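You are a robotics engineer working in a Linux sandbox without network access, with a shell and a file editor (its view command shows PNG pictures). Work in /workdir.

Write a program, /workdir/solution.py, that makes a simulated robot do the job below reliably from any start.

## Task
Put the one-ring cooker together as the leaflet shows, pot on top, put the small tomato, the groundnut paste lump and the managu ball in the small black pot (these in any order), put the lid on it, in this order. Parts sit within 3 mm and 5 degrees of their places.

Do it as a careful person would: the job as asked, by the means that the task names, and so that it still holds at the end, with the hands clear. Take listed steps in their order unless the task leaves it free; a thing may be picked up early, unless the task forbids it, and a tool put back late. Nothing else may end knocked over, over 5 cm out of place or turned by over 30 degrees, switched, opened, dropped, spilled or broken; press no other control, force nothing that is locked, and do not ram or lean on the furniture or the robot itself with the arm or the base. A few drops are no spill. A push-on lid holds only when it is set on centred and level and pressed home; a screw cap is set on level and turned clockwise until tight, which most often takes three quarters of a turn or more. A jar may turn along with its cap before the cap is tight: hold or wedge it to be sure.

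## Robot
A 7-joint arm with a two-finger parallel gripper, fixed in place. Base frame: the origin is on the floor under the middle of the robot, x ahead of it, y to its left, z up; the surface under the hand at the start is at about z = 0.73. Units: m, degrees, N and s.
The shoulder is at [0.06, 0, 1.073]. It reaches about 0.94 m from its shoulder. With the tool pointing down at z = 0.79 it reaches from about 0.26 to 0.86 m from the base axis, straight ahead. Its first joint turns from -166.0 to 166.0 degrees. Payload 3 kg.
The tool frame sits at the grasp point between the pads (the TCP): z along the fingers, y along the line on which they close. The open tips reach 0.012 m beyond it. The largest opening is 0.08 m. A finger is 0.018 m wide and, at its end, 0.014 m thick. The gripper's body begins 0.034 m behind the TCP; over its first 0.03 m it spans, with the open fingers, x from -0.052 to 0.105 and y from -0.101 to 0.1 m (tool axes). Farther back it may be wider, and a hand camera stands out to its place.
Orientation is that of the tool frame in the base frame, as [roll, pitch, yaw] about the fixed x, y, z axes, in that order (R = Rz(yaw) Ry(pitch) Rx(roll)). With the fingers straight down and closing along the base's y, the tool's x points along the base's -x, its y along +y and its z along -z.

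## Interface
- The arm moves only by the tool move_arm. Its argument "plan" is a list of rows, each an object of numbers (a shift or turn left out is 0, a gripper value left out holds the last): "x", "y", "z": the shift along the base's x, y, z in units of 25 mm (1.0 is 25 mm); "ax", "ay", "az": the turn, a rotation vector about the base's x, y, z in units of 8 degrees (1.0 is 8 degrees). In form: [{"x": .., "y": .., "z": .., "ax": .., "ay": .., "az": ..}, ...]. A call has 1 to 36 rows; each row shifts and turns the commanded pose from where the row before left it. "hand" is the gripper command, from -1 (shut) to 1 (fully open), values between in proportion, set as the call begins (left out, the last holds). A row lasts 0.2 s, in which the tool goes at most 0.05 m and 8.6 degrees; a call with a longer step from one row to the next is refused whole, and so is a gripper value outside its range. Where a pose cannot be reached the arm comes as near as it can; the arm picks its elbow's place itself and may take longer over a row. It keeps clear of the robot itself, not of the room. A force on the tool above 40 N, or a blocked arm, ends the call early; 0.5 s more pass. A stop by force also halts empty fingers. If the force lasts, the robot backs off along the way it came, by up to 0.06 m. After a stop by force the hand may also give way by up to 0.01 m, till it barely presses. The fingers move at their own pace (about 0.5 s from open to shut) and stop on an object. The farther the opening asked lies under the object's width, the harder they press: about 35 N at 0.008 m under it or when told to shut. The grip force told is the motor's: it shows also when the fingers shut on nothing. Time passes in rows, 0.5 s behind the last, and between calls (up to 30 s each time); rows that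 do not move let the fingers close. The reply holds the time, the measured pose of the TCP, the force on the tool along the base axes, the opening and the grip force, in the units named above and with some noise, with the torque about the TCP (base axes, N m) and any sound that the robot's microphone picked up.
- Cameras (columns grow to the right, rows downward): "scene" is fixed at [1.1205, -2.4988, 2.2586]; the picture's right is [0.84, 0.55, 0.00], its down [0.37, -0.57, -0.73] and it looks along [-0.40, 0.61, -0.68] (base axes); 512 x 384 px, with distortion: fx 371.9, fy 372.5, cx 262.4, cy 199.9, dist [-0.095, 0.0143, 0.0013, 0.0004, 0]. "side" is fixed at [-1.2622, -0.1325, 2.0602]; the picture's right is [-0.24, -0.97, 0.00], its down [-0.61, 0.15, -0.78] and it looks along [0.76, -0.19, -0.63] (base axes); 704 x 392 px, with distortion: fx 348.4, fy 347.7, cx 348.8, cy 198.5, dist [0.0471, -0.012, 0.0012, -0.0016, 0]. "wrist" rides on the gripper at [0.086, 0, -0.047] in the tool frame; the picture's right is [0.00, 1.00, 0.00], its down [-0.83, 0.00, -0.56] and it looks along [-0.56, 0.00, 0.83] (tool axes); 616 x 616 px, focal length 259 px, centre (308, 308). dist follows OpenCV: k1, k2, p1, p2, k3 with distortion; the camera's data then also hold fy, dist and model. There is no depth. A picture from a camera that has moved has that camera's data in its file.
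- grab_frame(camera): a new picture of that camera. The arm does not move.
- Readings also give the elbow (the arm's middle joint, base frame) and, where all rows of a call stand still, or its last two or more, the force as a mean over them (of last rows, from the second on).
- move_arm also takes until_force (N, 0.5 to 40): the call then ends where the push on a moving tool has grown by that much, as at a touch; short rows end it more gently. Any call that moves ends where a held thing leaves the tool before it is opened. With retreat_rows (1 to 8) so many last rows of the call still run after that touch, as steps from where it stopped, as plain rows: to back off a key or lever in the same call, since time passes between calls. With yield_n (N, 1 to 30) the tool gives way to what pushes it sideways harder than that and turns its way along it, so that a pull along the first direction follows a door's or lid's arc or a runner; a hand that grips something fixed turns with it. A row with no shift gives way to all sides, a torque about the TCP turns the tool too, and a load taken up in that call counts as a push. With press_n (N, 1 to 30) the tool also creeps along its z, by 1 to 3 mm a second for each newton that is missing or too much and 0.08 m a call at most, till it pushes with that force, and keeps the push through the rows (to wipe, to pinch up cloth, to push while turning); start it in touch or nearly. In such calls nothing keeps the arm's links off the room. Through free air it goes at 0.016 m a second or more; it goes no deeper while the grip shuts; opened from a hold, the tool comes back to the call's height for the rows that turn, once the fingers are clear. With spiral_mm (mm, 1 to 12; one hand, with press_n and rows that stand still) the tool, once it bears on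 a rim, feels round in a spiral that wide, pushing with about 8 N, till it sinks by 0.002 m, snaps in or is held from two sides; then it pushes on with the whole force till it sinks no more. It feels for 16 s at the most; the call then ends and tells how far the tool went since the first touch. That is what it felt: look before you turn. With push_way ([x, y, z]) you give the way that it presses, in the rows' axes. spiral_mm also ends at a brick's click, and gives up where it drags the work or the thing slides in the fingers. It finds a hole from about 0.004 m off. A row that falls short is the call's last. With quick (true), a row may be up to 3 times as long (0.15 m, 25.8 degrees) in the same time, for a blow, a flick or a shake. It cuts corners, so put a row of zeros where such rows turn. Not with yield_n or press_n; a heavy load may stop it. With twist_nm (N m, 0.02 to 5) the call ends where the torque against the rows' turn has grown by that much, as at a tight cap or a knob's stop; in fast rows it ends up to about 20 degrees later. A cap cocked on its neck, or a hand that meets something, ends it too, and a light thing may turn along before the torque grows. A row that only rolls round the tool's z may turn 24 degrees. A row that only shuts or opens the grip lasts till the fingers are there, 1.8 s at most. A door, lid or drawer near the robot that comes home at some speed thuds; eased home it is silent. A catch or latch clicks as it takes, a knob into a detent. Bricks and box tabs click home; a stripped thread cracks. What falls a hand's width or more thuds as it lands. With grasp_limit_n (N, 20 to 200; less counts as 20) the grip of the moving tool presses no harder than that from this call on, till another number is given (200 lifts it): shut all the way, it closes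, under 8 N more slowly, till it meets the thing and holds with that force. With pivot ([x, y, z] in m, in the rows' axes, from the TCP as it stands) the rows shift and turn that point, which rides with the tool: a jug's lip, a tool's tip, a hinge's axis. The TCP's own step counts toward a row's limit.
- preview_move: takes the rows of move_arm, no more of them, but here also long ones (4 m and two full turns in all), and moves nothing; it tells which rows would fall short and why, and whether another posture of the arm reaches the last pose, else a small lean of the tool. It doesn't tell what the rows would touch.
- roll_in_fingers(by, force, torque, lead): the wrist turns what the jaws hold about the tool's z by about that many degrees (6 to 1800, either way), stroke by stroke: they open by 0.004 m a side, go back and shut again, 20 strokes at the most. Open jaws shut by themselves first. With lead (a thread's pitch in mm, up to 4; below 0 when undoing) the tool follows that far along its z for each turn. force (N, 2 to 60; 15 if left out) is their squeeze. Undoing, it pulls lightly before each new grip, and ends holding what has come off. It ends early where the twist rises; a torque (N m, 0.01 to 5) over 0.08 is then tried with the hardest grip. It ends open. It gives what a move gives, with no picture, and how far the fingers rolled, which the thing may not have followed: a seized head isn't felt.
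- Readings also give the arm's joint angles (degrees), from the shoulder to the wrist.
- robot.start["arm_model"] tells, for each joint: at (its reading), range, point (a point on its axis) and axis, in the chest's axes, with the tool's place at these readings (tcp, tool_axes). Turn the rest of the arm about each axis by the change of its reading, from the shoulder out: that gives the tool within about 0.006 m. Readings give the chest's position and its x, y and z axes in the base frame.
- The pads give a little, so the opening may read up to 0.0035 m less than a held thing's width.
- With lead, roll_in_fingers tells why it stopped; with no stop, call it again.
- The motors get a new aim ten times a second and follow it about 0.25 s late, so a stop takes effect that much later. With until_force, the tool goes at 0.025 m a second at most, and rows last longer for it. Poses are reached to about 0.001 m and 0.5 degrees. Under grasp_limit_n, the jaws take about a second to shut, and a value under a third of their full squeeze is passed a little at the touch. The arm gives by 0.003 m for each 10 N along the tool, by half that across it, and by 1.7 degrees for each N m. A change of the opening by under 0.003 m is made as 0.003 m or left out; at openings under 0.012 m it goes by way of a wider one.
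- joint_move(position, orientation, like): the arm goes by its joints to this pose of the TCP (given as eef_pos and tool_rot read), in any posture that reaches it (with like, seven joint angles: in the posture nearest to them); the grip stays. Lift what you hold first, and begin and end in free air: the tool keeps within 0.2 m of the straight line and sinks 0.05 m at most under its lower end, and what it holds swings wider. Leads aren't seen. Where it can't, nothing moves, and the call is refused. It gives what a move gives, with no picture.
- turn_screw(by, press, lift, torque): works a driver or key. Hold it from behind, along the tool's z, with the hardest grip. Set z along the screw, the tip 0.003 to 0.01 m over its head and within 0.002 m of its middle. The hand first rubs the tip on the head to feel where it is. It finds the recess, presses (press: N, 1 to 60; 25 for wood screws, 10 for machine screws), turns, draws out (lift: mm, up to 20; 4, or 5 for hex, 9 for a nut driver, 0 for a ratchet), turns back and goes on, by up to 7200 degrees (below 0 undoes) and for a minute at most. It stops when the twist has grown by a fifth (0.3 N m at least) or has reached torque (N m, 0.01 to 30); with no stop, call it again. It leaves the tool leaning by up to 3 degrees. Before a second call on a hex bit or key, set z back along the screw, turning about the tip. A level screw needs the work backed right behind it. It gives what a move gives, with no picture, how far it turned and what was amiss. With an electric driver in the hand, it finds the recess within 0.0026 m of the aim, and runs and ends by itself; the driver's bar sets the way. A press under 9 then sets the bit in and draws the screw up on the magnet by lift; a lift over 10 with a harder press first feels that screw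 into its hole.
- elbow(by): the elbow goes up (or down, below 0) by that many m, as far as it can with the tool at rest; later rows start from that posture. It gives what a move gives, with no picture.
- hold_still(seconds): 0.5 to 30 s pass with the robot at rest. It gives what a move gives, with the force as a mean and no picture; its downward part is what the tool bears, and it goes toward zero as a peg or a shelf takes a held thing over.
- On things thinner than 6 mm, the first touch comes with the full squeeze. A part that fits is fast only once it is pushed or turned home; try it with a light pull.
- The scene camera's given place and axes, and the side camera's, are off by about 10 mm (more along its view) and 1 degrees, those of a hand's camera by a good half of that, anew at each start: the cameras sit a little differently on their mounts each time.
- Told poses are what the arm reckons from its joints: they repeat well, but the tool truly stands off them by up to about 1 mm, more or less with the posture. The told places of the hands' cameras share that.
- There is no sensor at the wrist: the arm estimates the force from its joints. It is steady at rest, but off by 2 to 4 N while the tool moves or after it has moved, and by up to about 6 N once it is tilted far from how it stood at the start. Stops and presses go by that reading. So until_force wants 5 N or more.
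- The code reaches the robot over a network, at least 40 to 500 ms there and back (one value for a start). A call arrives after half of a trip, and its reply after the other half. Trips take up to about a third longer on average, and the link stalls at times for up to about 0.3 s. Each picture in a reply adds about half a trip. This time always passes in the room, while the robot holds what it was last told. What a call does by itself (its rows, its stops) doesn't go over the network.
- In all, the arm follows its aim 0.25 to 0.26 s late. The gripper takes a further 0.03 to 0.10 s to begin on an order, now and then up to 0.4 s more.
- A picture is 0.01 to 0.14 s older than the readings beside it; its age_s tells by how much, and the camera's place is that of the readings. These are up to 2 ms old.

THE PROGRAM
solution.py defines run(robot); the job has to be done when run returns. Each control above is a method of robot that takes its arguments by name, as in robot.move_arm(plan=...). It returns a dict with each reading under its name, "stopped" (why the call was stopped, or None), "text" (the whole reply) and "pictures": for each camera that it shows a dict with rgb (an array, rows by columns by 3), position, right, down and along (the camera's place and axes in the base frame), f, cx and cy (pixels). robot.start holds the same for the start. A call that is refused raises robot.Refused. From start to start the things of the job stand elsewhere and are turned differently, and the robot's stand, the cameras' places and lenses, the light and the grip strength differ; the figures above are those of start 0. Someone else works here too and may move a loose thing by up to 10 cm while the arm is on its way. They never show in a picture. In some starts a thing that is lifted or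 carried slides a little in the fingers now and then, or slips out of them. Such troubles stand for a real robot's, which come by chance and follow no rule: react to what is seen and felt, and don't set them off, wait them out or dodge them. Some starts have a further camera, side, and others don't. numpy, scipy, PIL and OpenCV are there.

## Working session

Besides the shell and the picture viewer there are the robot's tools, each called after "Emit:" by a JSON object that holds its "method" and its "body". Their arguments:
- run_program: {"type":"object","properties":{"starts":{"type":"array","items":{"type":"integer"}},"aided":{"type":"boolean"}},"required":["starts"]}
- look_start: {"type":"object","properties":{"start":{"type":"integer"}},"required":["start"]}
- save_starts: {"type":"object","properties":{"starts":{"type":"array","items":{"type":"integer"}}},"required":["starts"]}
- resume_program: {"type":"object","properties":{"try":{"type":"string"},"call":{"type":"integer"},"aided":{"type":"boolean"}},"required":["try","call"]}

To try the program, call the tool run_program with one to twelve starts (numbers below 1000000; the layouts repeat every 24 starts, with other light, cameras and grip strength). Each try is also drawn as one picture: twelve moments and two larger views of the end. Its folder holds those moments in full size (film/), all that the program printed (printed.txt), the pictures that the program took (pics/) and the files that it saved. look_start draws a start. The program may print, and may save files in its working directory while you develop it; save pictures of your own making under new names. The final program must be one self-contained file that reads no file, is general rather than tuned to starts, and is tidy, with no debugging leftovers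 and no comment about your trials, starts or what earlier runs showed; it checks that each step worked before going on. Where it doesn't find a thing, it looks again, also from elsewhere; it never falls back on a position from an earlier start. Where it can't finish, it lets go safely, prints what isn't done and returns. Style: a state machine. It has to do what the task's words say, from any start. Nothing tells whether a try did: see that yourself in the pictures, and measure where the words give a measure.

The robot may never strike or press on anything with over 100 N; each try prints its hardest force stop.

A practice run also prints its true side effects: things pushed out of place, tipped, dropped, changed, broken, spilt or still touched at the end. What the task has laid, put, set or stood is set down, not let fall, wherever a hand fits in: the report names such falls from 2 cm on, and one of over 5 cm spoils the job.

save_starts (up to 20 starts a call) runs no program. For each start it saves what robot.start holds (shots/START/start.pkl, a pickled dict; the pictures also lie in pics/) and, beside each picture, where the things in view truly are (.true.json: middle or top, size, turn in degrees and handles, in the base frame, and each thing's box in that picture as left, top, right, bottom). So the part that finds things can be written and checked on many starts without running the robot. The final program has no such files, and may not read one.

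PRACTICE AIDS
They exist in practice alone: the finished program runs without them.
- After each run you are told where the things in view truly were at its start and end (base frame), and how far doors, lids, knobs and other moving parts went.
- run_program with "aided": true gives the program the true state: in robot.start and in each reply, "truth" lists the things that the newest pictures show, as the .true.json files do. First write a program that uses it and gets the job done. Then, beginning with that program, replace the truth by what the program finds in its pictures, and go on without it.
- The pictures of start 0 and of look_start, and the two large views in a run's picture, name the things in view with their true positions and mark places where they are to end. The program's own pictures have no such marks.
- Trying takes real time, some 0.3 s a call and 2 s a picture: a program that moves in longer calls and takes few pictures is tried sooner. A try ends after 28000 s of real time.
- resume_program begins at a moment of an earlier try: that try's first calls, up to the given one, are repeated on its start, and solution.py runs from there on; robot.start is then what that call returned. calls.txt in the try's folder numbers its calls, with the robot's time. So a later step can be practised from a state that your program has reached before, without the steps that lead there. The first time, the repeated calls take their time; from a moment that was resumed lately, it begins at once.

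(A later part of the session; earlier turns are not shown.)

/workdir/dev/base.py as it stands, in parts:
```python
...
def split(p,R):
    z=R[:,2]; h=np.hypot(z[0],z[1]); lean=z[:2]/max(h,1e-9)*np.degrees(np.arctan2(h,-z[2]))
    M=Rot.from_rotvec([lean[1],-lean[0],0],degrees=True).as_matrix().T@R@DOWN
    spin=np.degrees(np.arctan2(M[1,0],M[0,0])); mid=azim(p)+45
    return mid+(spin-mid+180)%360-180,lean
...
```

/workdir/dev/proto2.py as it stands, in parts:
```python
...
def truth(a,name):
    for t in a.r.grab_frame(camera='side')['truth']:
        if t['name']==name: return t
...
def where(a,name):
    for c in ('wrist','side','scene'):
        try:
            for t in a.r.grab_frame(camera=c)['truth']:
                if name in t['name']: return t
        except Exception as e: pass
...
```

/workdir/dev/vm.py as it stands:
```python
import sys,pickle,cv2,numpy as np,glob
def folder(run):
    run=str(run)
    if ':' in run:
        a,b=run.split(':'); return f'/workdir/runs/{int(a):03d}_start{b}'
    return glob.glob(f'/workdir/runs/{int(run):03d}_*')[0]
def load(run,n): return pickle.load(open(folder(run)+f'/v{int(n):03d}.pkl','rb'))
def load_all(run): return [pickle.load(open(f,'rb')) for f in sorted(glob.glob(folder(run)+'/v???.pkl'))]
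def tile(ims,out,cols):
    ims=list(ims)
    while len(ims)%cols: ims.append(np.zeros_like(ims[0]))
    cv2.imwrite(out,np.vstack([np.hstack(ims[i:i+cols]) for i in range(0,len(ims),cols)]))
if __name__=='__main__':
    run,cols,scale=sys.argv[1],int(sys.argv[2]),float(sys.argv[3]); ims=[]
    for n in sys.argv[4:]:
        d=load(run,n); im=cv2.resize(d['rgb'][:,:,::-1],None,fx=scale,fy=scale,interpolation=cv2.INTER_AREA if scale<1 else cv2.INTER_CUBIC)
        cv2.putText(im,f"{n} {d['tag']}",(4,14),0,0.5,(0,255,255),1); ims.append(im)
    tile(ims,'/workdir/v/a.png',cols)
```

View /workdir/v/a.png

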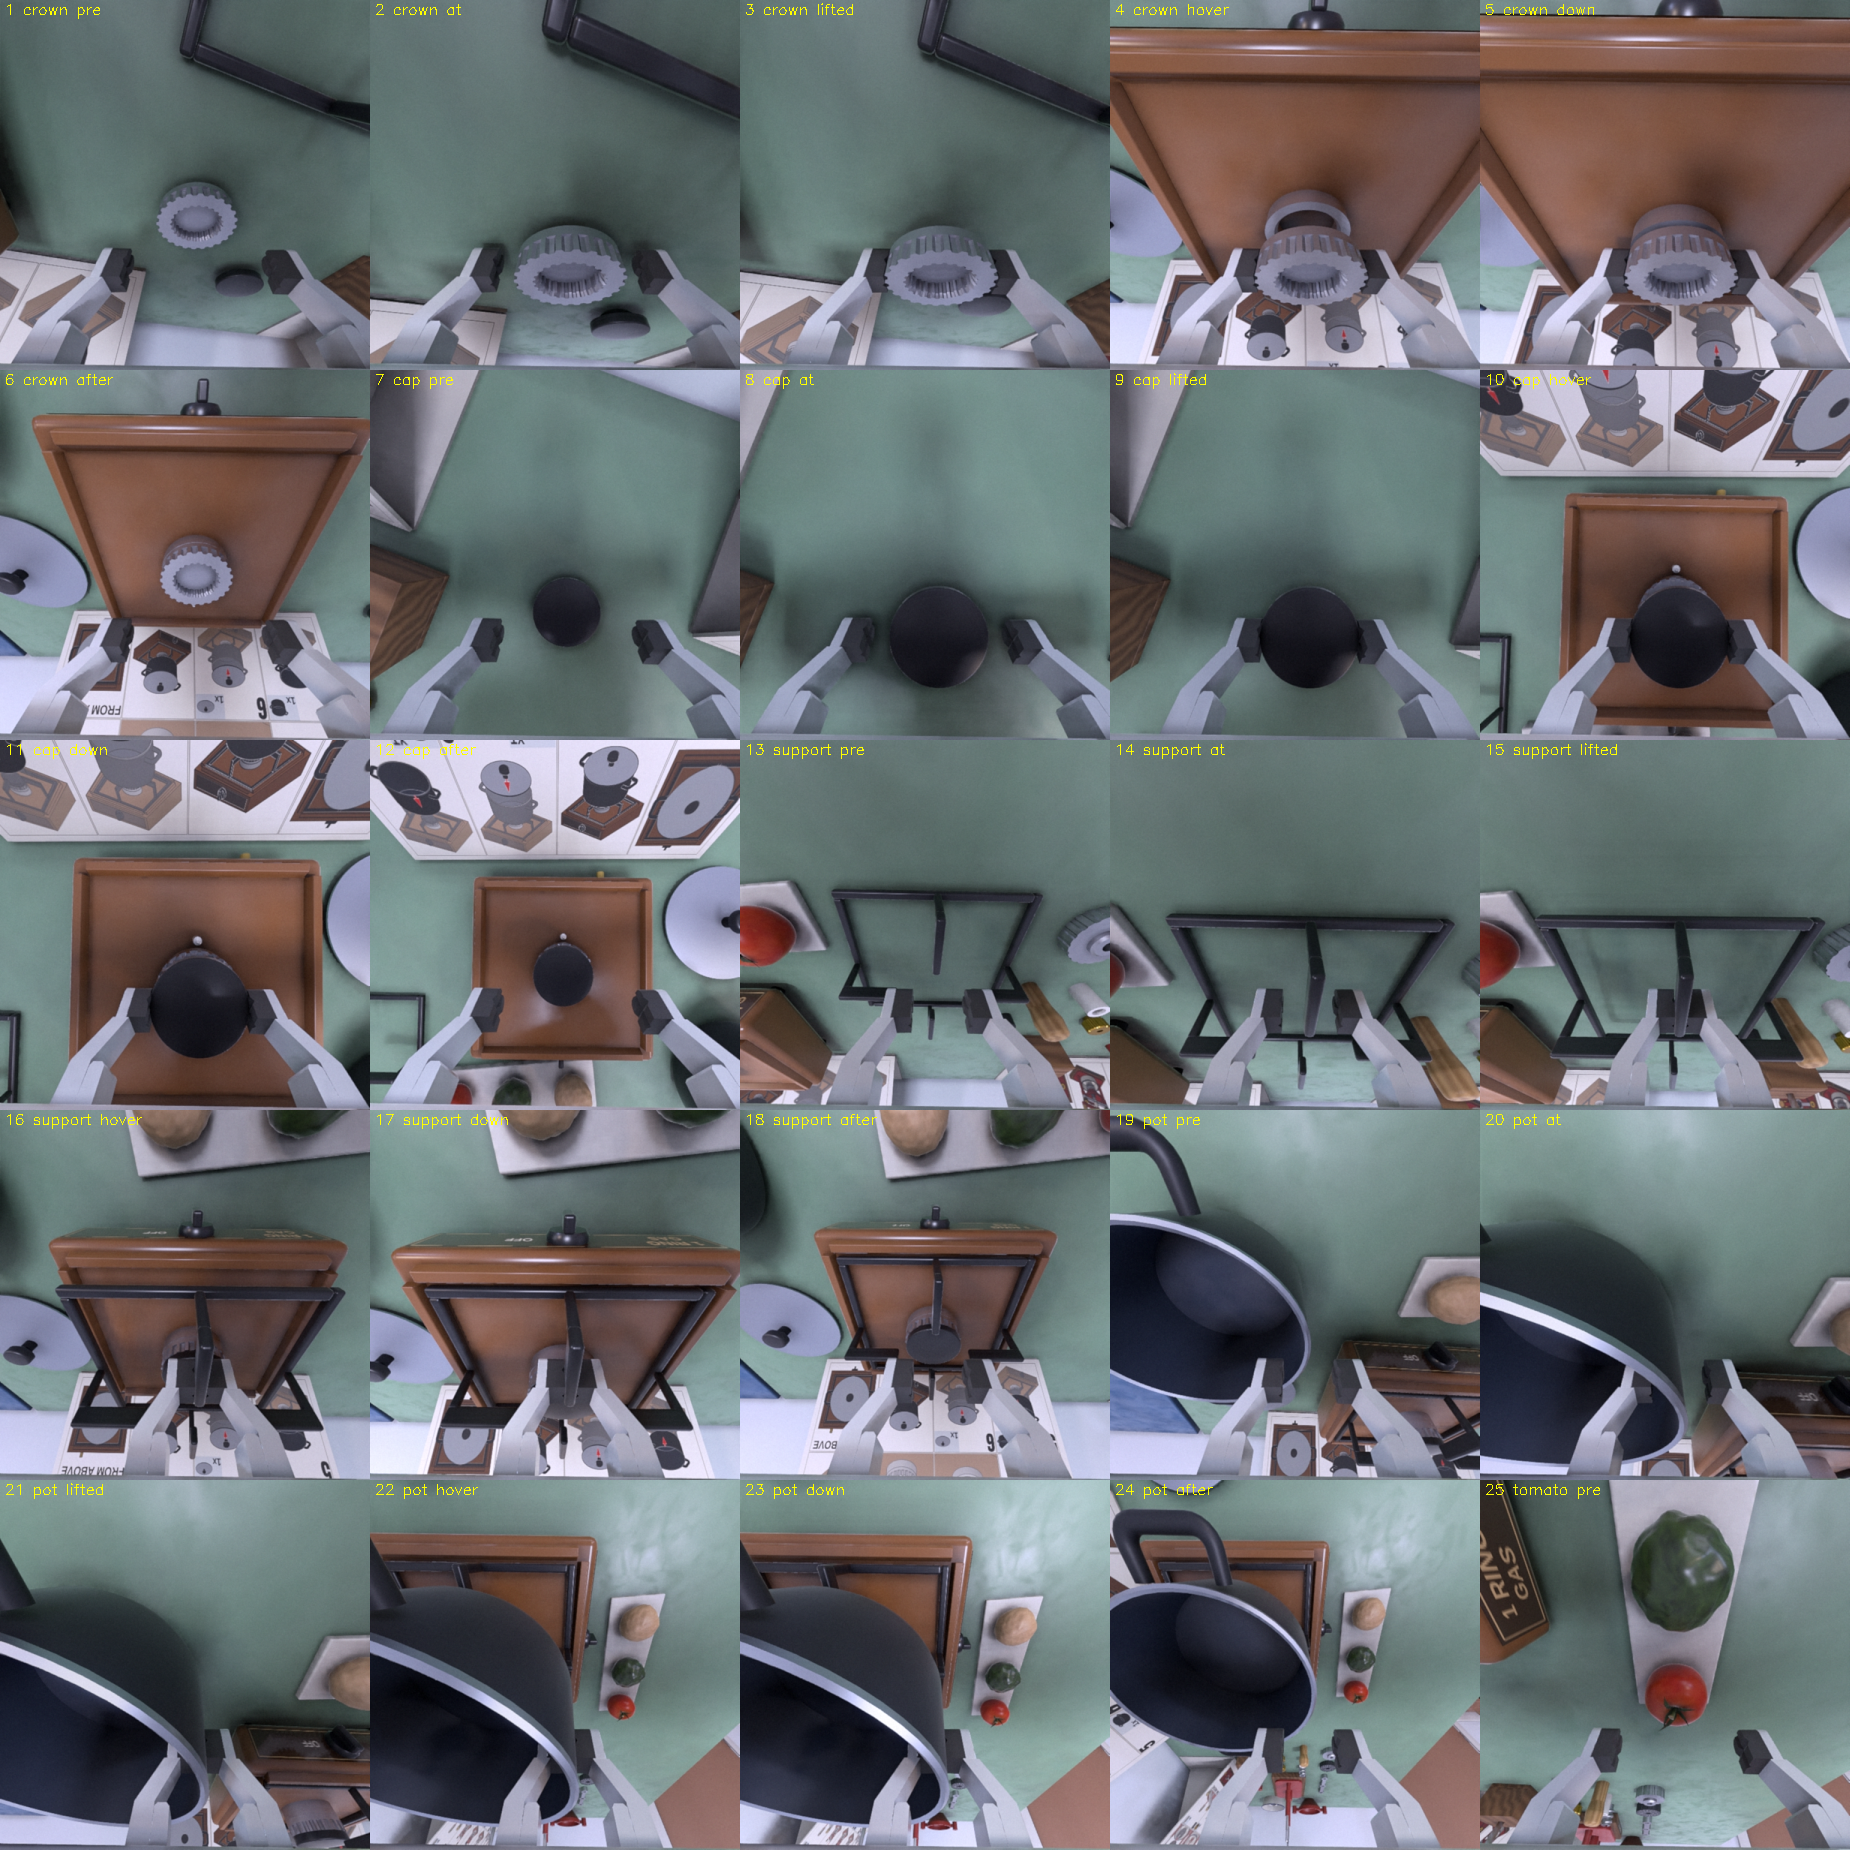

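```bash
mkdir -p /workdir/src && cd /workdir && cat > src/a_geometry.py <<'EOF'
"""Builds the one-ring cooker as its leaflet shows, fills the pot and puts the lid on.

Things are found in the wrist camera's pictures by their colours, and measured by fitting the
outlines of simple models. A state machine takes them one by one: locate, plan, approach, grasp,
carry, set down, verify. Units: m, N and degrees.
"""
from dataclasses import dataclass, field
from enum import Enum, auto
from itertools import product

import cv2
import numpy as np
from scipy.spatial import ConvexHull
from scipy.spatial.transform import Rotation

TABLE = 0.73
SHOULDER = np.array([0.06, 0.0, 1.073])
UP = np.array([0.0, 0.0, 1.0])
FINGERS_DOWN = np.diag([-1.0, 1.0, -1.0])


# ------------------------------------------------------------------ geometry

def unit(angle):
    return np.array([np.cos(np.radians(angle)), np.sin(np.radians(angle)), 0.0])


def wrap(angle, period=360.0):
    return (angle + period / 2) % period - period / 2


def turn(vector):
    return Rotation.from_rotvec(vector, degrees=True).as_matrix()


def azimuth(point):
    return np.degrees(np.arctan2(point[1] - SHOULDER[1], point[0] - SHOULDER[0]))


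def polar(angle, radius, z):
    return np.array([*(SHOULDER + radius * unit(angle))[:2], z])


def gap(a, b):
    return np.linalg.norm(a[:2] - b[:2])


@dataclass
class Pose:
    p: np.ndarray
    R: np.ndarray = field(default_factory=lambda: np.eye(3))

    def __matmul__(self, other):
        return Pose(self(other.p), self.R @ other.R)

    def __call__(self, points):
        return np.asarray(points) @ self.R.T + self.p

    def inverse(self):
        return Pose(-self.p @ self.R, self.R.T)

    def raised(self, height):
        return Pose(self.p + height * UP, self.R)

    def angle_to(self, other):
        return np.degrees(Rotation.from_matrix(other.R @ self.R.T).magnitude())

    @property
    def yaw(self):
        return np.degrees(np.arctan2(self.R[1, 0] - self.R[0, 1], self.R[0, 0] + self.R[1, 1]))

    @property
    def tilt(self):
        return np.degrees(np.arccos(np.clip(self.R[2, 2], -1, 1)))


def level(point, yaw=0.0):
    return Pose(np.array(point, float), turn(yaw * UP))


def hand_pose(point, spin, pitch=0.0, roll=0.0):
    """The tool spun about the vertical, pitched (camera up) and rolled over one finger."""
    return Pose(np.array(point, float), turn(spin * UP) @ FINGERS_DOWN @ turn([roll, pitch, 0]))


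def ring(radius, z, count=48):
    angles = np.arange(count) * 2 * np.pi / count
    return np.c_[radius * np.cos(angles), radius * np.sin(angles), np.full(count, z)]


def lathe(*profile, count=48):
    return np.vstack([ring(radius, z, count) for radius, z in profile])


def box(xs, ys, zs, rounding=0.0):
    corners = np.array(list(product(xs, ys, zs)), float)
    if not rounding:
        return corners
    signs = np.sign(corners - corners.mean(0))
    ways = np.array([w for w in product((0, 0.5, 1), repeat=3) if max(w) == 1])
    ways /= np.linalg.norm(ways, axis=1, keepdims=True)
    return (corners[:, None] + signs[:, None] * rounding * (ways - 1)).reshape(-1, 3)


def ball(width, height):
    angles = np.radians(np.arange(-75, 76, 15))
    return lathe(*zip(width / 2 * np.cos(angles), height / 2 * (1 + np.sin(angles))), count=24)


def around(count, *clouds):
    return [cloud @ turn(360 / count * k * UP).T for k in range(count) for cloud in clouds]

EOF
cat > src/b_models.py <<'EOF'

# ------------------------------------------------------------------ what the things look like

# Colours beside the table's, as log(G/R), log(B/G), log(G): mean and spread.
PAINTS = {
    'table': ((0.0, 0.0, 0.0), (0.045, 0.05, 0.4)),
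    'steel': ((-0.16, 0.22, 0.0), (0.05, 0.07, 0.35)),
    'black': ((-0.14, 0.26, -1.1), (0.08, 0.14, 0.4)),
    'brown': ((-0.52, -0.12, -0.43), (0.14, 0.14, 0.35)),
    'white': ((-0.20, 0.11, 0.3), (0.04, 0.05, 0.3)),
    'red': ((-1.1, -0.2, -0.75), (0.3, 0.15, 0.4)),
    'leaf': ((-0.03, -0.12, -0.65), (0.07, 0.09, 0.3)),
    'tan': ((-0.38, -0.07, 0.04), (0.06, 0.08, 0.3)),
}

# Weights of R, G and B under which the inside of an outline is brighter than its outside.
BLUER, DULLER, DARKER, REDDER = (0, 0, 1), (0, 0, -1), (0, -1, 0), (1, -1, 0)


def band(inner, outer):
    return lambda x, y: (np.hypot(x, y) >= inner) & (np.hypot(x, y) <= outer)


def frame(inner, outer):
    return lambda x, y: np.abs(np.maximum(abs(x), abs(y)) - (inner + outer) / 2) <= (outer - inner) / 2


def bars(start, end, half_width, both=False):
    def along_x(x, y):
        return (abs(x) >= start) & (abs(x) <= end) & (abs(y) <= half_width)
    return lambda x, y: along_x(x, y) | (both & along_x(y, x))


class Kind:
    """A thing's model, with its origin in the middle of its foot.

    solids: convex point clouds that make up its body.
    edges: convex point clouds whose outlines show in a picture, each with its contrast.
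    marks: (paint, height, region, whether the region has that paint) as seen from above.
    period: the turn after which it looks the same; 0 for a round thing.
    """

    def __init__(self, name, solids, edges, marks, period=0):
        self.name, self.solids, self.edges, self.marks, self.period = name, solids, edges, marks, period
        self.points = np.vstack(solids)
        self.height = self.points[:, 2].max()
        self.radius = np.hypot(*self.points[:, :2].T).max()
        self.faces = [np.unique(ConvexHull(s).equations.round(6), axis=0) for s in solids]


def food(name, paint, contrast, width, height):
    marks = [(paint, 0.7 * height, band(0, 0.017), True), (paint, 0.5 * height, band(0.034, 0.044), False)]
    return Kind(name, [ball(width, height)], [(ball(width, height), contrast)], marks)


DECK, RING_TOP = 0.058, 0.070
POT_RIM, POT_HEIGHT, POT_FLOOR = 0.0773, 0.078, 0.004
COOKER_BODY = box((-0.105, 0.105), (-0.105, 0.105), (0, 0.065), rounding=0.008)
SUPPORT_BARS = around(4, box((0.079, 0.085), (-0.085, 0.085), (0, 0.006), 0.001),
                      box((0.034, 0.085), (-0.0025, 0.0025), (0.034, 0.046), 0.001))
POT_BODY = lathe((0.075, 0), (0.079, POT_HEIGHT))
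POT_HANDLES = around(2, box((0.099, 0.107), (-0.0235, 0.0235), (0.063, 0.071), 0.0039))
LID_KNOB = lathe((0.016, 0.031), (0.016, 0.040))

COOKER = Kind(
    'cooker',
    [box((-0.105, 0.105), (-0.105, 0.105), (0, 0.065)), box((-0.135, -0.1), (-0.02, 0.02), (0, 0.048)),
     lathe((0.029, DECK), (0.029, RING_TOP), count=16), box((0.036, 0.044), (-0.004, 0.004), (DECK, 0.079))],
    [(COOKER_BODY, REDDER), (ring(0.029, RING_TOP), BLUER)],
    [('brown', DECK, frame(0.05, 0.09), True), ('brown', DECK, frame(0.088, 0.102), True),
     ('brown', 0.05, frame(0.12, 0.14), False), ('brown', RING_TOP, band(0.021, 0.029), False)], period=90)
CROWN = Kind(
    'burner crown', [lathe((0.02, 0), (0.029, 0.008), (0.029, 0.021), count=16)],
    [(ring(0.0283, 0.021), BLUER)],
    [('steel', 0.021, band(0.019, 0.027), True), ('steel', 0.012, band(0, 0.008), True),
     ('steel', 0.015, band(0.036, 0.046), False)])
CAP = Kind(
    'burner cap', [lathe((0.017, 0), (0.028, 0.006), (0.028, 0.015), count=16)],
    [(lathe((0.028, 0.007), (0.028, 0.014)), DARKER)],
    [('black', 0.014, band(0, 0.012), True), ('black', 0.014, band(0.012, 0.024), True),
     ('black', 0.01, band(0.035, 0.045), False)])
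SUPPORT = Kind(
    'pan support',
    around(4, box((0.079, 0.085), (-0.085, 0.085), (0, 0.006)), box((0.034, 0.085), (-0.003, 0.003), (0.034, 0.046))),
    [(bar, DARKER) for bar in SUPPORT_BARS],
    [('black', 0.004, frame(0.079, 0.085), True), ('black', 0.042, bars(0.038, 0.08, 0.003, both=True), True),
     ('black', 0.004, frame(0.05, 0.07), False), ('black', 0.004, frame(0.093, 0.1), False)], period=90)
POT = Kind(
    'pot', [lathe((0.075, 0), (0.079, POT_HEIGHT), count=24),
            *around(2, box((0.078, 0.107), (-0.026, 0.026), (0.06, 0.072)))],
    [(ring(0.0756, POT_HEIGHT), DULLER), (POT_BODY, DARKER), *[(handle, DARKER) for handle in POT_HANDLES]],
    [('black', POT_HEIGHT, band(0, 0.05), True), ('black', POT_HEIGHT, band(0.05, 0.072), True),
     ('black', POT_HEIGHT, band(0.085, 0.1), False), ('black', 0.068, bars(0.099, 0.107, 0.02), True)], period=180)
LID = Kind(
    'lid', [lathe((0.072, 0), (0.081, 0.007), (0.081, 0.01), (0.016, 0.022), count=24), LID_KNOB[::3]],
    [(ring(0.081, 0.009), BLUER), (LID_KNOB, DARKER)],
    [('steel', 0.012, band(0.045, 0.076), True), ('black', 0.04, band(0, 0.012), True),
     ('steel', 0.009, band(0.088, 0.1), False)])
TOMATO = food('tomato', 'red', REDDER, 0.049, 0.037)
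PASTE = food('groundnut paste', 'tan', (1, 0, -1), 0.048, 0.034)
MANAGU = food('managu ball', 'leaf', DULLER, 0.052, 0.040)
FOODS = (MANAGU, TOMATO, PASTE)
JOB = (CROWN, CAP, SUPPORT, POT, *FOODS, LID)

EOF
cat > src/c_vision.py <<'EOF'

# ------------------------------------------------------------------ pictures

def fingers(opening):
    """The two fingers as point clouds in the tool frame."""
    y = opening / 2
    one = np.vstack([box((-0.009, 0.009), (y, y + 0.014), (-0.01, 0.012)),
                     box((-0.011, 0.011), (y + 0.002, y + 0.028), (-0.045, -0.034))])
    return [one, one * [1, -1, 1]]


class View:
    """A picture of the wrist camera. `mount` is the camera's true pose in its told frame."""

    def __init__(self, picture, tool, opening, mount):
        u, _, v = np.linalg.svd(np.array([picture[k] for k in ('right', 'down', 'along')]).T)
        self.told = Pose(np.array(picture['position'], float), u @ v)
        self.tool, self.mount, self.f = tool, mount, picture['f']
        self.centre = np.array([picture['cx'], picture['cy']]) - 0.5
        self.rgb = np.asarray(picture['rgb'], np.float32)
        hand = np.zeros(self.rgb.shape[:2], np.uint8)
        for finger in fingers(opening):
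            cv2.fillConvexPoly(hand, cv2.convexHull(np.int32(self.project(tool(finger)))), 1)
        hand[-12:] = 1
        self.clear = 1 - np.float32(cv2.dilate(hand, np.ones((15, 15), np.uint8)))
        r, g, b = cv2.split(np.log(cv2.GaussianBlur(self.rgb, (0, 0), 0.7) + 4))
        self.colour = np.dstack([g - r, b - g, g])
        self.paints = {}

    @property
    def camera(self):
        return self.told @ self.mount

    def project(self, points):
        q = self.camera.inverse()(points)
        return np.where(q[..., 2:] > 0.01, q[..., :2] / np.maximum(q[..., 2:], 0.01) * self.f + self.centre, -1e4)

    def sample(self, image, pixels, smooth=cv2.INTER_LINEAR):
        """The image at the pixels (rows by columns by 2); 0 outside it."""
        return cv2.remap(image, np.float32(pixels), None, smooth)

    def classify(self, table_colour):
        """Rates, for every pixel, how likely each paint is."""
        colour = self.colour - np.float32(table_colour)
        odds = {paint: (1 + np.square((colour - np.float32(mean)) / np.float32(spread)).sum(2) / 8) ** -5
                for paint, (mean, spread) in PAINTS.items()}
        total = sum(odds.values()) + 0.004
        self.paints = {paint: value / total for paint, value in odds.items()}

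EOF
cat > dev/lib.py <<'EOF'
import sys,glob,json,types,time
sys.path.insert(0,'/workdir/dev')
from vm import *
def source(): return ''.join(open(f).read() for f in sorted(glob.glob('/workdir/src/?_*.py')))
open('/workdir/dev/sol.py','w').write(source())
from sol import *
NAMES={'one-ring cooker':COOKER,'burner crown':CROWN,'little burner cap':CAP,'square pan support':SUPPORT,'small black pot':POT,'steel pot lid':LID,'small tomato':TOMATO,'groundnut paste lump':PASTE,'managu ball':MANAGU}
def tool_of(r): return Pose(np.array(r['eef_pos']),Rotation.from_euler('xyz',r['tool_rot'],degrees=True).as_matrix())
def view_of(d,mount): 
    v=View(d,tool_of(d['reading']),d['reading']['opening'],mount); v.tag=d.get('tag'); return v
def true_poses(T):
    o={}
    for t in (T.values() if isinstance(T,dict) else T):
        k=NAMES.get(t['name'])
        if k and 'centre' in t:
            p=np.array([*t['centre'][:2],t['foot_top_z'][0]]); yaw=t['yaw']
            if k is COOKER: yaw+=90; p+=0.002*unit(yaw)
            o[k]=level(p,yaw)
    return o
STARTS=[48,49,51,53,57,58,61,62,65,66,67,71]
def survey(s,mount=None):
    mount=mount or Pose(np.zeros(3))
    return [view_of(d,mount) for d in load_all(f'10:{s}')],true_poses(json.load(open(folder(f'10:{s}')+'/truth.json'))),mount
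def show(ims,cols,out='/workdir/v/a.png'): tile([np.uint8(np.clip(i,0,255))[:,:,::-1] for i in ims],out,cols)
EOF
python3 - <<'EOF'
import sys; sys.path.insert(0,'/workdir/dev')
from lib import *
ims=[]
for run,n in ((7,1),(7,14),(7,15),('10:48',6),('10:53',7),('10:61',9)):
    v=view_of(load(run,n),Pose(np.zeros(3))); im=v.rgb.copy()
    e=cv2.Canny(np.uint8(v.clear*255),50,100)>0; im[e]=(255,255,0); ims.append(im[330:])
show(ims,3)
EOF
```

```text
(no output)
```

View /workdir/v/a.png

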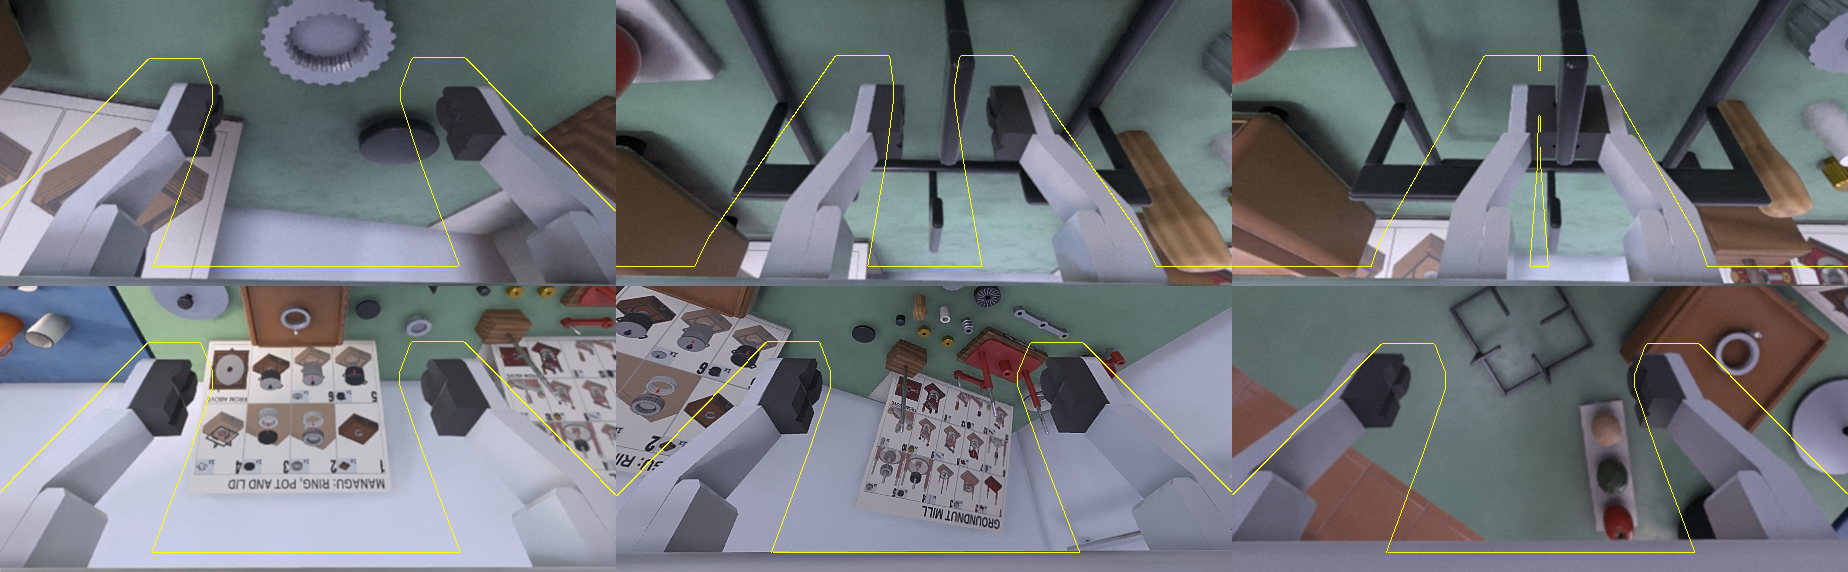

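```bash
cd /workdir && python3 - <<'EOF'
import re
s=open('src/b_models.py').read()
s=s.replace("""        self.faces = [np.unique(ConvexHull(s).equations.round(6), axis=0) for s in solids]
""","""        self.faces = [np.unique(ConvexHull(s).equations.round(6), axis=0) for s in solids]
        self.apart = [[not (holds(s, e) or holds(e, s)) for s in solids] for e, _ in edges]
""")
s=s.replace("""class Kind:
""","""def holds(cloud, other):
    middle = (other.min(0) + other.max(0)) / 2
    return bool(np.all((middle > cloud.min(0) - 0.002) & (middle < cloud.max(0) + 0.002)))


class Kind:
""")
s=s.replace("""    [box((-0.105, 0.105), (-0.105, 0.105), (0, 0.065)), box((-0.135, -0.1), (-0.02, 0.02), (0, 0.048)),
""","""    [box((-0.105, 0.105), (-0.105, 0.105), (0, DECK)), *around(4, box((0.088, 0.105), (-0.105, 0.105), (DECK, 0.065))),
     box((-0.135, -0.105), (-0.02, 0.02), (0.008, 0.048)),
""")
s=s.replace("box((0.034, 0.085), (-0.003, 0.003), (0.034, 0.046))),","box((0.034, 0.085), (-0.003, 0.003), (0.034, 0.046)),\n           box((0.079, 0.085), (-0.003, 0.003), (0.006, 0.034))),")
open('src/b_models.py','w').write(s)
s=open('src/c_vision.py').read()
s=s[:s.index('def fingers')]+'''def fingers(opening):
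    """The two fingers as point clouds in the tool frame."""
    y = opening / 2
    one = np.vstack([box((-0.009, 0.009), (y, y + 0.012), (-0.01, 0.011)),
                     box((-0.011, 0.011), (y + 0.004, y + 0.026), (-0.04, -0.034))])
    return [one, one * [1, -1, 1]]


class Lens:
    """What all pictures share: the camera's true pose in its told frame, and the table's colour."""

    def __init__(self):
        self.mount = Pose(np.zeros(3))
        self.calibrated = False
        self.table = None


class View:
    """One picture of the wrist camera."""

    def __init__(self, picture, tool, opening, lens):
        u, _, v = np.linalg.svd(np.array([picture[k] for k in ('right', 'down', 'along')]).T)
        self.told = Pose(np.array(picture['position'], float), u @ v)
        self.tool, self.opening, self.lens, self.f = tool, opening, lens, picture['f']
        self.centre = np.array([picture['cx'], picture['cy']]) - 0.5
        self.rgb = np.asarray(picture['rgb'], np.float32)
        self.mask_hand()

    @property
    def camera(self):
        return self.told @ self.lens.mount

    def project(self, points):
        q = self.camera.inverse()(points)
        return np.where(q[..., 2:] > 0.01, q[..., :2] / np.maximum(q[..., 2:], 0.01) * self.f + self.centre, -1e4)

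    def mask_hand(self):
        hand = np.zeros(self.rgb.shape[:2], np.uint8)
        for part in (*fingers(self.opening), box((-0.03, 0.022), (-0.1, 0.1), (-0.036, -0.035))):
            cv2.fillConvexPoly(hand, cv2.convexHull(np.int32(self.project(self.tool(part)))), 1)
        size = 11 if self.lens.calibrated else 55
        self.clear = 1 - np.float32(cv2.dilate(hand, np.ones((size, size), np.uint8)))

    @cached_property
    def colour(self):
        r, g, b = cv2.split(np.log(cv2.GaussianBlur(self.rgb, (0, 0), 0.7) + 4))
        return np.dstack([g - r, b - g, g])

    @cached_property
    def paints(self):
        """For every pixel, how likely each paint is."""
        colour = self.colour - np.float32(self.lens.table)
        odds = {paint: (1 + np.square((colour - np.float32(mean)) / np.float32(spread)).sum(2) / 8) ** -5
                for paint, (mean, spread) in PAINTS.items()}
        total = sum(odds.values()) + 0.004
        return {paint: value / total for paint, value in odds.items()}


def sample(image, pixels, method=cv2.INTER_LINEAR):
    """The image at a grid of pixels; 0 outside it."""
    return cv2.remap(image, np.float32(pixels), None, method)


def hidden(eye, points, pose, faces, margin=0.0015):
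    """Which points a convex solid covers as seen from the eye."""
    into = pose.inverse()
    start = into(eye)
    outside = faces[:, :3] @ start + faces[:, 3] - margin
    rate = (into(points) - start) @ faces[:, :3].T
    when = -outside / np.where(abs(rate) < 1e-9, 1e-9, rate)
    return np.where(rate < 0, when, 0).max(1) < np.where(rate >= 0, when, 1).min(1).clip(max=1)


def outline(view, cloud):
    """Points along a convex cloud's outline, with their pixels and outward normals."""
    corners = view.project(cloud)
    if corners.min() <= -1e4:
        return np.zeros((0, 3)), np.zeros((0, 2)), np.zeros((0, 2))
    first = cv2.convexHull(np.float32(corners), returnPoints=False)[:, 0]
    second = np.roll(first, -1)
    sides = corners[second] - corners[first]
    lengths = np.linalg.norm(sides, axis=1)
    ends = np.cumsum(lengths)
    walk = np.arange(1, ends[-1], max(2.5, min(ends[-1] / 150, 8)))
    k = np.searchsorted(ends, walk)
    share = ((ends[k] - walk) / lengths[k])[:, None]
    points = cloud[first[k]] * share + cloud[second[k]] * (1 - share)
    return points, view.project(points), sides[k, ::-1] * [1, -1] / lengths[k, None]


def find_edges(view, pixels, normals, contrast, span):
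    """How far along each normal, within `span` pixels, the edge lies (nan where there is none)."""
    steps = np.arange(-np.ceil(span) - 1.5, np.ceil(span) + 1.6, 0.5)
    across = pixels[:, None] + steps[None, :, None] * normals[:, None]
    sideways = normals[:, None, ::-1] * [1, -1]
    profile = sum(sample(view.rgb, across + k * sideways, cv2.INTER_CUBIC) for k in (-1, 0, 1)) @ np.float32(contrast) / 3
    slope, steps = profile[:, :-2] - profile[:, 2:], steps[1:-1]
    peaks = (slope[:, 1:-1] >= slope[:, :-2]) & (slope[:, 1:-1] >= slope[:, 2:]) & (slope[:, 1:-1] > 2.5)
    merit = peaks * np.sqrt(abs(slope[:, 1:-1])) / (1 + (steps[1:-1] / span) ** 2)
    best = merit.argmax(1) + 1
    a, b, c = (slope[np.arange(len(best)), best + k] for k in (-1, 0, 1))
    return np.where(peaks.any(1), steps[best] + 0.25 * (a - c) / np.minimum(a - 2 * b + c, -1e-6), np.nan)


def trace(view, kind, poses, reach):
    """Pairs the visible outline of a thing with edges in the picture, up to `reach` away.

    Returns the outline's points, pixel normals, edge offsets and the pixels per metre there.
    """
    pose, eye, found = poses[kind], view.camera.p, [np.zeros((0, 7))]
    for (cloud, contrast), apart in zip(kind.edges, kind.apart):
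        points, pixels, normals = outline(view, pose(cloud))
        if not len(points):
            continue
        seen = (sample(view.clear, pixels[None])[0] > 0.99) & (abs(pixels - view.centre) < view.centre - 6).all(1)
        for other, there in poses.items():
            rays = points - eye
            miss = np.linalg.norm(np.cross(rays, there.p - eye), axis=1) / np.linalg.norm(rays, axis=1)
            for k, faces in enumerate(other.faces):
                near = seen & (miss < np.hypot(other.radius, other.height) + 0.002)
                if near.any() and (other is not kind or apart[k]):
                    seen[near] = ~hidden(eye, points[near], there, faces)
        if seen.sum() > 3:
            points, pixels, normals = points[seen], pixels[seen], normals[seen]
            scale = view.f / ((points - eye) @ view.camera.R[:, 2])
            offsets = find_edges(view, pixels, normals, contrast, np.clip(reach * np.median(scale), 1.5, 30))
            found.append(np.c_[points, normals, offsets, scale])
    found = np.vstack(found)
    return found[:, :3], found[:, 3:5], found[:, 5], found[:, 6]


def leeway(shift, lift=1e-5, tilt=1e-3, yaw=1e-3):
    """How far a pose may be off, along and about the base's axes."""
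    return np.array([shift, shift, lift, *np.radians([tilt, tilt, yaw])])


def fit(views, poses, free, reach, pivots=None, calibrate=False):
    """Shifts and turns the things in `free` (kind: leeway) until their outlines lie on the edges.

    Returns the new poses, and for each free thing the share of its outline that found an edge.
    With `calibrate`, the camera's mount is fitted as well.
    """
    poses, lens = dict(poses), views[0].lens
    pivots = {kind: poses[kind].p for kind in free} | (pivots or {})
    stiffness = np.concatenate([*free.values(), leeway(0.01, 0.01, 1, 1) if calibrate else leeway(1e-7, 1e-7)]) ** -2.0
    total, agreement = np.zeros(len(stiffness)), {}
    for span in (reach, reach, reach / 2, max(reach / 4, 0.001), 0.001, 0.001):
        rows, errors, noises, spreads = [], [], [], []
        for n, kind in enumerate(free):
            hits = []
            for view in views:
                points, normals, offsets, scale = trace(view, kind, poses, span)
                noise = np.hypot(0.4, 0.0003 * scale)
                hits.extend(abs(offsets) < 2 * noise)
                q = view.camera.inverse()(points)
                slope = np.c_[normals, -(normals * q[:, :2]).sum(1) / q[:, 2]] * scale[:, None]
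                row = np.zeros((len(points), len(total)))
                pull = slope @ view.camera.R.T
                row[:, 6 * n:6 * n + 6] = np.c_[pull, np.cross(points - pivots[kind], pull)]
                row[:, -6:] = -np.c_[slope, np.cross(q, slope)]
                for store, values in ((rows, row), (errors, offsets), (noises, noise), (spreads, span * scale / 4)):
                    store.append(values[np.isfinite(offsets)])
            agreement[kind] = np.sum(hits) / max(len(hits), 25)
        rows, errors, noises, spreads = map(np.concatenate, (rows, errors, noises, spreads))
        step = np.zeros(len(total))
        for soften in (3, 2, 1, 1, 1):
            weights = 0.2 / noises ** 2 / (1 + ((errors - rows @ step) / np.maximum(noises, soften * spreads)) ** 2) ** 2
            step = np.linalg.solve(rows.T * weights @ rows + np.diag(stiffness),
                                   rows.T * weights @ errors - stiffness * total)
        total += step
        for kind, change in zip(free, step.reshape(-1, 6)):
            rotation = turn(np.degrees(change[3:]))
            poses[kind] = Pose(pivots[kind] + change[:3] - rotation @ pivots[kind], rotation) @ poses[kind]
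            pivots[kind] = pivots[kind] + change[:3]
        if calibrate:
            lens.mount = lens.mount @ Pose(step[-6:-3], turn(np.degrees(step[-3:])))
    return poses, agreement

'''
open('src/c_vision.py','w').write(s)
s=open('src/a_geometry.py').read()
s=s.replace("from itertools","from functools import cached_property\nfrom itertools")
open('src/a_geometry.py','w').write(s)
s=open('dev/lib.py').read()
s=s.replace("mount=mount or Pose(np.zeros(3))","mount=mount or Lens()")
s+='''
def draw(v,poses,reach=0.001,zoom=1,kinds=None):
    im=cv2.resize(255*(v.rgb/255)**0.8,None,fx=zoom,fy=zoom,interpolation=cv2.INTER_CUBIC)
    e=cv2.Canny(np.uint8(cv2.resize(v.clear,None,fx=zoom,fy=zoom)*255),50,100)>0; im[e]=(255,255,0)
    for k in kinds or poses:
        P,n,o,sc=trace(v,k,poses,reach); px=(v.project(P)+0.5)*zoom
        for p,oo,s in zip(px,o,sc):
            x,y=int(p[0]),int(p[1]); im[y:y+2,x:x+2]=(0,255,0) if abs(oo)<2*np.hypot(0.4,0.0003*s) else (255,0,255)
    return im
def mstr(m): return f"{np.round(m.p*1000,2)} {np.round(Rotation.from_matrix(m.R).as_rotvec(degrees=True),3)}"
'''
open('dev/lib.py','w').write(s)
EOF
cat > dev/t_cal.py <<'EOF'
from lib import *
import copy
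out={}
for s in STARTS:
    V,T,L=survey(s); t=time.time()
    V=[v for v in V if v.tag in('near','far','close')]
    free={k:leeway(0.01,yaw=5 if k.period else 1e-3) for k in T if k not in FOODS}
    P,a=fit(V,T,free,0.012,calibrate=True); L.calibrated=True
    for v in V: v.mask_hand()
    P,a=fit(V,P,free,0.003,calibrate=True); full=L.mount
    P,a2=fit(V,P,{k:leeway(0.01) for k in FOODS},0.005); a.update(a2)
    print(s,mstr(L.mount),round(time.time()-t,1))
    print('    ',' '.join(f"{k.name[-5:]}{np.round((P[k].p-T[k].p)[:2]*1000,1)}{wrap(P[k].yaw-T[k].yaw):.1f}/{a[k]:.2f}" for k in a))
    out[s]=(L.mount,{k.name:v for k,v in P.items()})
    L.mount=Pose(np.zeros(3)); V2=[v for v in V if v.tag!='close']
    P2,a=fit(V2,T,free,0.012,calibrate=True); P2,a=fit(V2,P2,free,0.003,calibrate=True); print('     without close',mstr(full.inverse()@L.mount))
pickle.dump(out,open('/workdir/dev/cal10.pkl','wb'))
EOF
cd dev && python3 t_cal.py
```

```text
48 [-0.52  0.14  7.16] [-0.71   0.087 -0.027] 2.0
     crown[-1.8  1.2]-0.0/0.95 r cap[-1.3  0.9]0.0/0.93 pport[-2.   0.9]0.5/0.91 pot[-1.   0.5]0.5/0.59 lid[-1.   2.4]0.0/0.82 ooker[-1.4  1.4]-0.0/0.45  ball[-1.3  0.2]-0.0/0.42 omato[0.1 0.3]0.0/0.66 paste[-1.   0.8]-0.0/0.63
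     without close [ 0.3  -0.01 -0.44] [ 0.028 -0.018  0.028]
49 [ 1.29  5.06 -3.45] [ 0.031 -0.022 -0.1  ] 2.0
     crown[-0.9  0.3]0.0/0.88 r cap[-0.4  0.7]0.0/0.92 pport[-0.4  0.7]-0.4/0.93 pot[-0.3 -0.1]-1.6/0.62 lid[-0.6  0.2]0.0/0.94 ooker[-0.4 -0.1]0.3/0.46  ball[-0.3  1. ]0.0/0.58 omato[-1.2 -0.3]-0.0/0.75 paste[-0.5 -0.6]0.0/0.67
     without close [ 0.34 -0.22 -0.01] [-0.021 -0.032 -0.001]
51 [ 2.05 -2.33  8.53] [-0.023  0.057 -0.646] 1.9
     crown[ 0.9 -0.4]0.0/0.89 r cap[0.1 0.5]-0.0/0.91 pport[0.1 0.1]0.1/0.83 pot[-0.7 -0.9]-1.5/0.62 lid[ 0.7 -1.6]0.0/0.90 ooker[-0.1 -0.5]0.1/0.49  ball[-1.5 -0.7]0.0/0.53 omato[-0.1 -1. ]-0.0/0.59 paste[ 0.1 -0.3]0.0/0.56
     without close [-0.33 -0.88 -0.09] [-0.096  0.042 -0.019]
53 [-1.85  2.01  3.88] [ 0.612 -0.13   0.28 ] 1.8
     crown[-1.3 -0.5]0.0/0.98 r cap[-1.6  0.3]0.0/0.93 pport[-1.  -0.7]0.2/0.81 pot[-0.7 -0.1]0.2/0.59 lid[-0.9  0.6]-0.0/0.97 ooker[-0.8  0.1]0.4/0.47  ball[-1.6  1.5]0.0/0.60 omato[-0.3 -0.3]0.0/0.71 paste[-0.7 -0.6]0.0/0.72
     without close [-1.05  0.12  0.09] [-0.009  0.096 -0.027]
57 [0.62 2.65 3.23] [-0.615  0.201  0.19 ] 2.0
     crown[-0.6  2. ]-0.0/0.86 r cap[-1.4  1.9]-0.0/0.76 pport[-1.1  1.8]-0.4/0.82 pot[-1.3  0.7]-0.1/0.42 lid[-1.1  2.2]-0.0/0.81 ooker[-0.8  1.8]-0.0/0.46  ball[-0.5 -1.1]-0.0/0.32 omato[-1.2  0.2]-0.0/0.59 paste[-0.5  0.9]-0.0/0.67
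     without close [ 1.95  1.37 -0.17] [ 0.126 -0.234 -0.008]
58 [ 6.44  3.38 -8.95] [0.31  0.293 0.146] 2.0
     crown[-0.2 -1.8]-0.0/0.86 r cap[-0.4 -0.9]0.0/0.95 pport[-0.1 -1. ]0.5/0.94 pot[ 0.6 -0.8]1.7/0.62 lid[ 0.3 -1.6]-0.0/0.98 ooker[-0.1 -0.9]-0.2/0.46  ball[ 0.1 -1.2]-0.0/0.56 omato[-0.2 -0.5]-0.0/0.73 paste[ 0.4 -2. ]0.0/0.70
     without close [ 0.85  0.13 -0.06] [ 0.026 -0.095  0.007]
61 [6.55 2.1  3.63] [ 0.188  0.454 -0.282] 2.0
     crown[-0.2  2.4]-0.0/0.87 r cap[-0.8  2.5]-0.0/0.80 pport[-0.2  2. ]0.1/0.85 pot[0.2 1.5]-1.1/0.54 lid[-0.1  2.5]0.0/0.78 ooker[0.7 2.3]0.2/0.50  ball[-0.4  0.6]-0.0/0.43 omato[1.  0.3]-0.0/0.66 paste[0.6 2.5]-0.0/0.67
     without close [-0.18  0.43 -0.12] [0.048 0.032 0.018]
62 [ 3.91  4.35 11.31] [-0.58  -0.147  0.214] 2.0
     crown[1.6 0.4]-0.0/0.83 r cap[1.2 0.9]-0.0/0.93 pport[0.6 1. ]-0.4/0.94 pot[ 1.  -0.1]-0.5/0.52 lid[1.4 0.6]-0.0/0.85 ooker[0.9 0. ]-0.0/0.47  ball[-0.4  0.5]-0.0/0.35 omato[ 0.7 -1.5]0.0/0.64 paste[ 0.9 -0.3]0.0/0.62
     without close [ 0.2  -0.44 -0.23] [-0.039 -0.006 -0.042]
65 [ 4.14 -2.05 13.13] [ 0.245  0.439 -0.156] 1.9
     crown[0.1 0.3]-0.0/0.99 r cap[0.2 1.6]-0.0/0.85 pport[-0.5  0.9]-0.5/0.93 pot[-0.5  0.5]-0.7/0.56 lid[0.9 0.7]-0.0/0.93 ooker[0.5 1.2]0.1/0.54  ball[2.2 1.6]0.0/0.45 omato[-0.1  0.8]-0.0/0.61 paste[0.7 0.1]-0.0/0.66
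     without close [0.01 0.36 0.03] [ 0.051 -0.01   0.012]
66 [-4.12  1.73 -5.66] [-0.619  0.298  0.537] 1.8
     crown[-1.7 -0.1]0.0/0.98 r cap[-1.5  0.9]-0.0/0.83 pport[-1.6  0.5]-0.4/0.88 pot[-0.1  0.2]1.5/0.40 lid[-0.8  0.9]-0.0/0.92 ooker[-1.7  0.1]-0.4/0.43  ball[-4.4 -0.1]0.0/0.55 omato[ 0.3 -0.2]0.0/0.61 paste[-2.3  0.8]0.0/0.48
     without close [ 0.43  0.79 -0.12] [ 0.068 -0.028 -0.011]
67 [ 4.18  0.03 -4.8 ] [-0.258  0.352  0.558] 1.8
     crown[-0.4 -1.1]0.0/0.93 r cap[-1.2 -1.3]-0.0/0.82 pport[-1. -0.]0.3/0.87 pot[ 0.4 -1.1]-2.2/0.43 lid[-1.1 -0.3]-0.0/0.90 ooker[-0.8 -0.9]-0.2/0.45  ball[-0.1  0.1]0.0/0.37 omato[-1.  -0.7]0.0/0.71 paste[-1.5 -1.2]0.0/0.68
     without close [ 0.05 -0.13 -0.19] [-0.015 -0.018 -0.038]
71 [-0.33  0.58  0.52] [-0.172  0.654  0.212] 1.9
     crown[-0.8  0.9]0.0/0.82 r cap[-1.   0.8]-0.0/0.94 pport[-0.9  1.2]0.2/0.93 pot[-0.9  0.5]-1.7/0.45 lid[-0.7  0.9]-0.0/0.83 ooker[-0.9  0.8]0.1/0.44  ball[-1.  -1.2]-0.0/0.44 omato[0.1 0.4]0.0/0.65 paste[-0.2 -0.2]-0.0/0.68
     without close [-1.13 -0.   -0.37] [-0.018  0.127  0.005]
```

```bash
cd /workdir && cat >> dev/lib.py <<'EOF'
KINDS={k.name:k for k in NAMES.values()}
def calibrated(s):
    V,T,L=survey(s); m,P=pickle.load(open('/workdir/dev/cal10.pkl','rb'))[s]
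    L.mount=m; L.calibrated=True
    for v in V: v.mask_hand()
    return V,{KINDS[k]:p for k,p in P.items()},T,L
EOF
cd dev && python3 - <<'EOF'
from lib import *
V,P,T,L=calibrated(61)
print([v.tag for v in V])
show([draw(V[i],P,zoom=1.5) for i in (-1,-2,-4,-5)],2)
EOF
```

```text
['find', 'find', 'find', 'find', 'near', 'near', 'near', 'mid', 'far', 'far', 'far', 'close', 'close', 'close']
```

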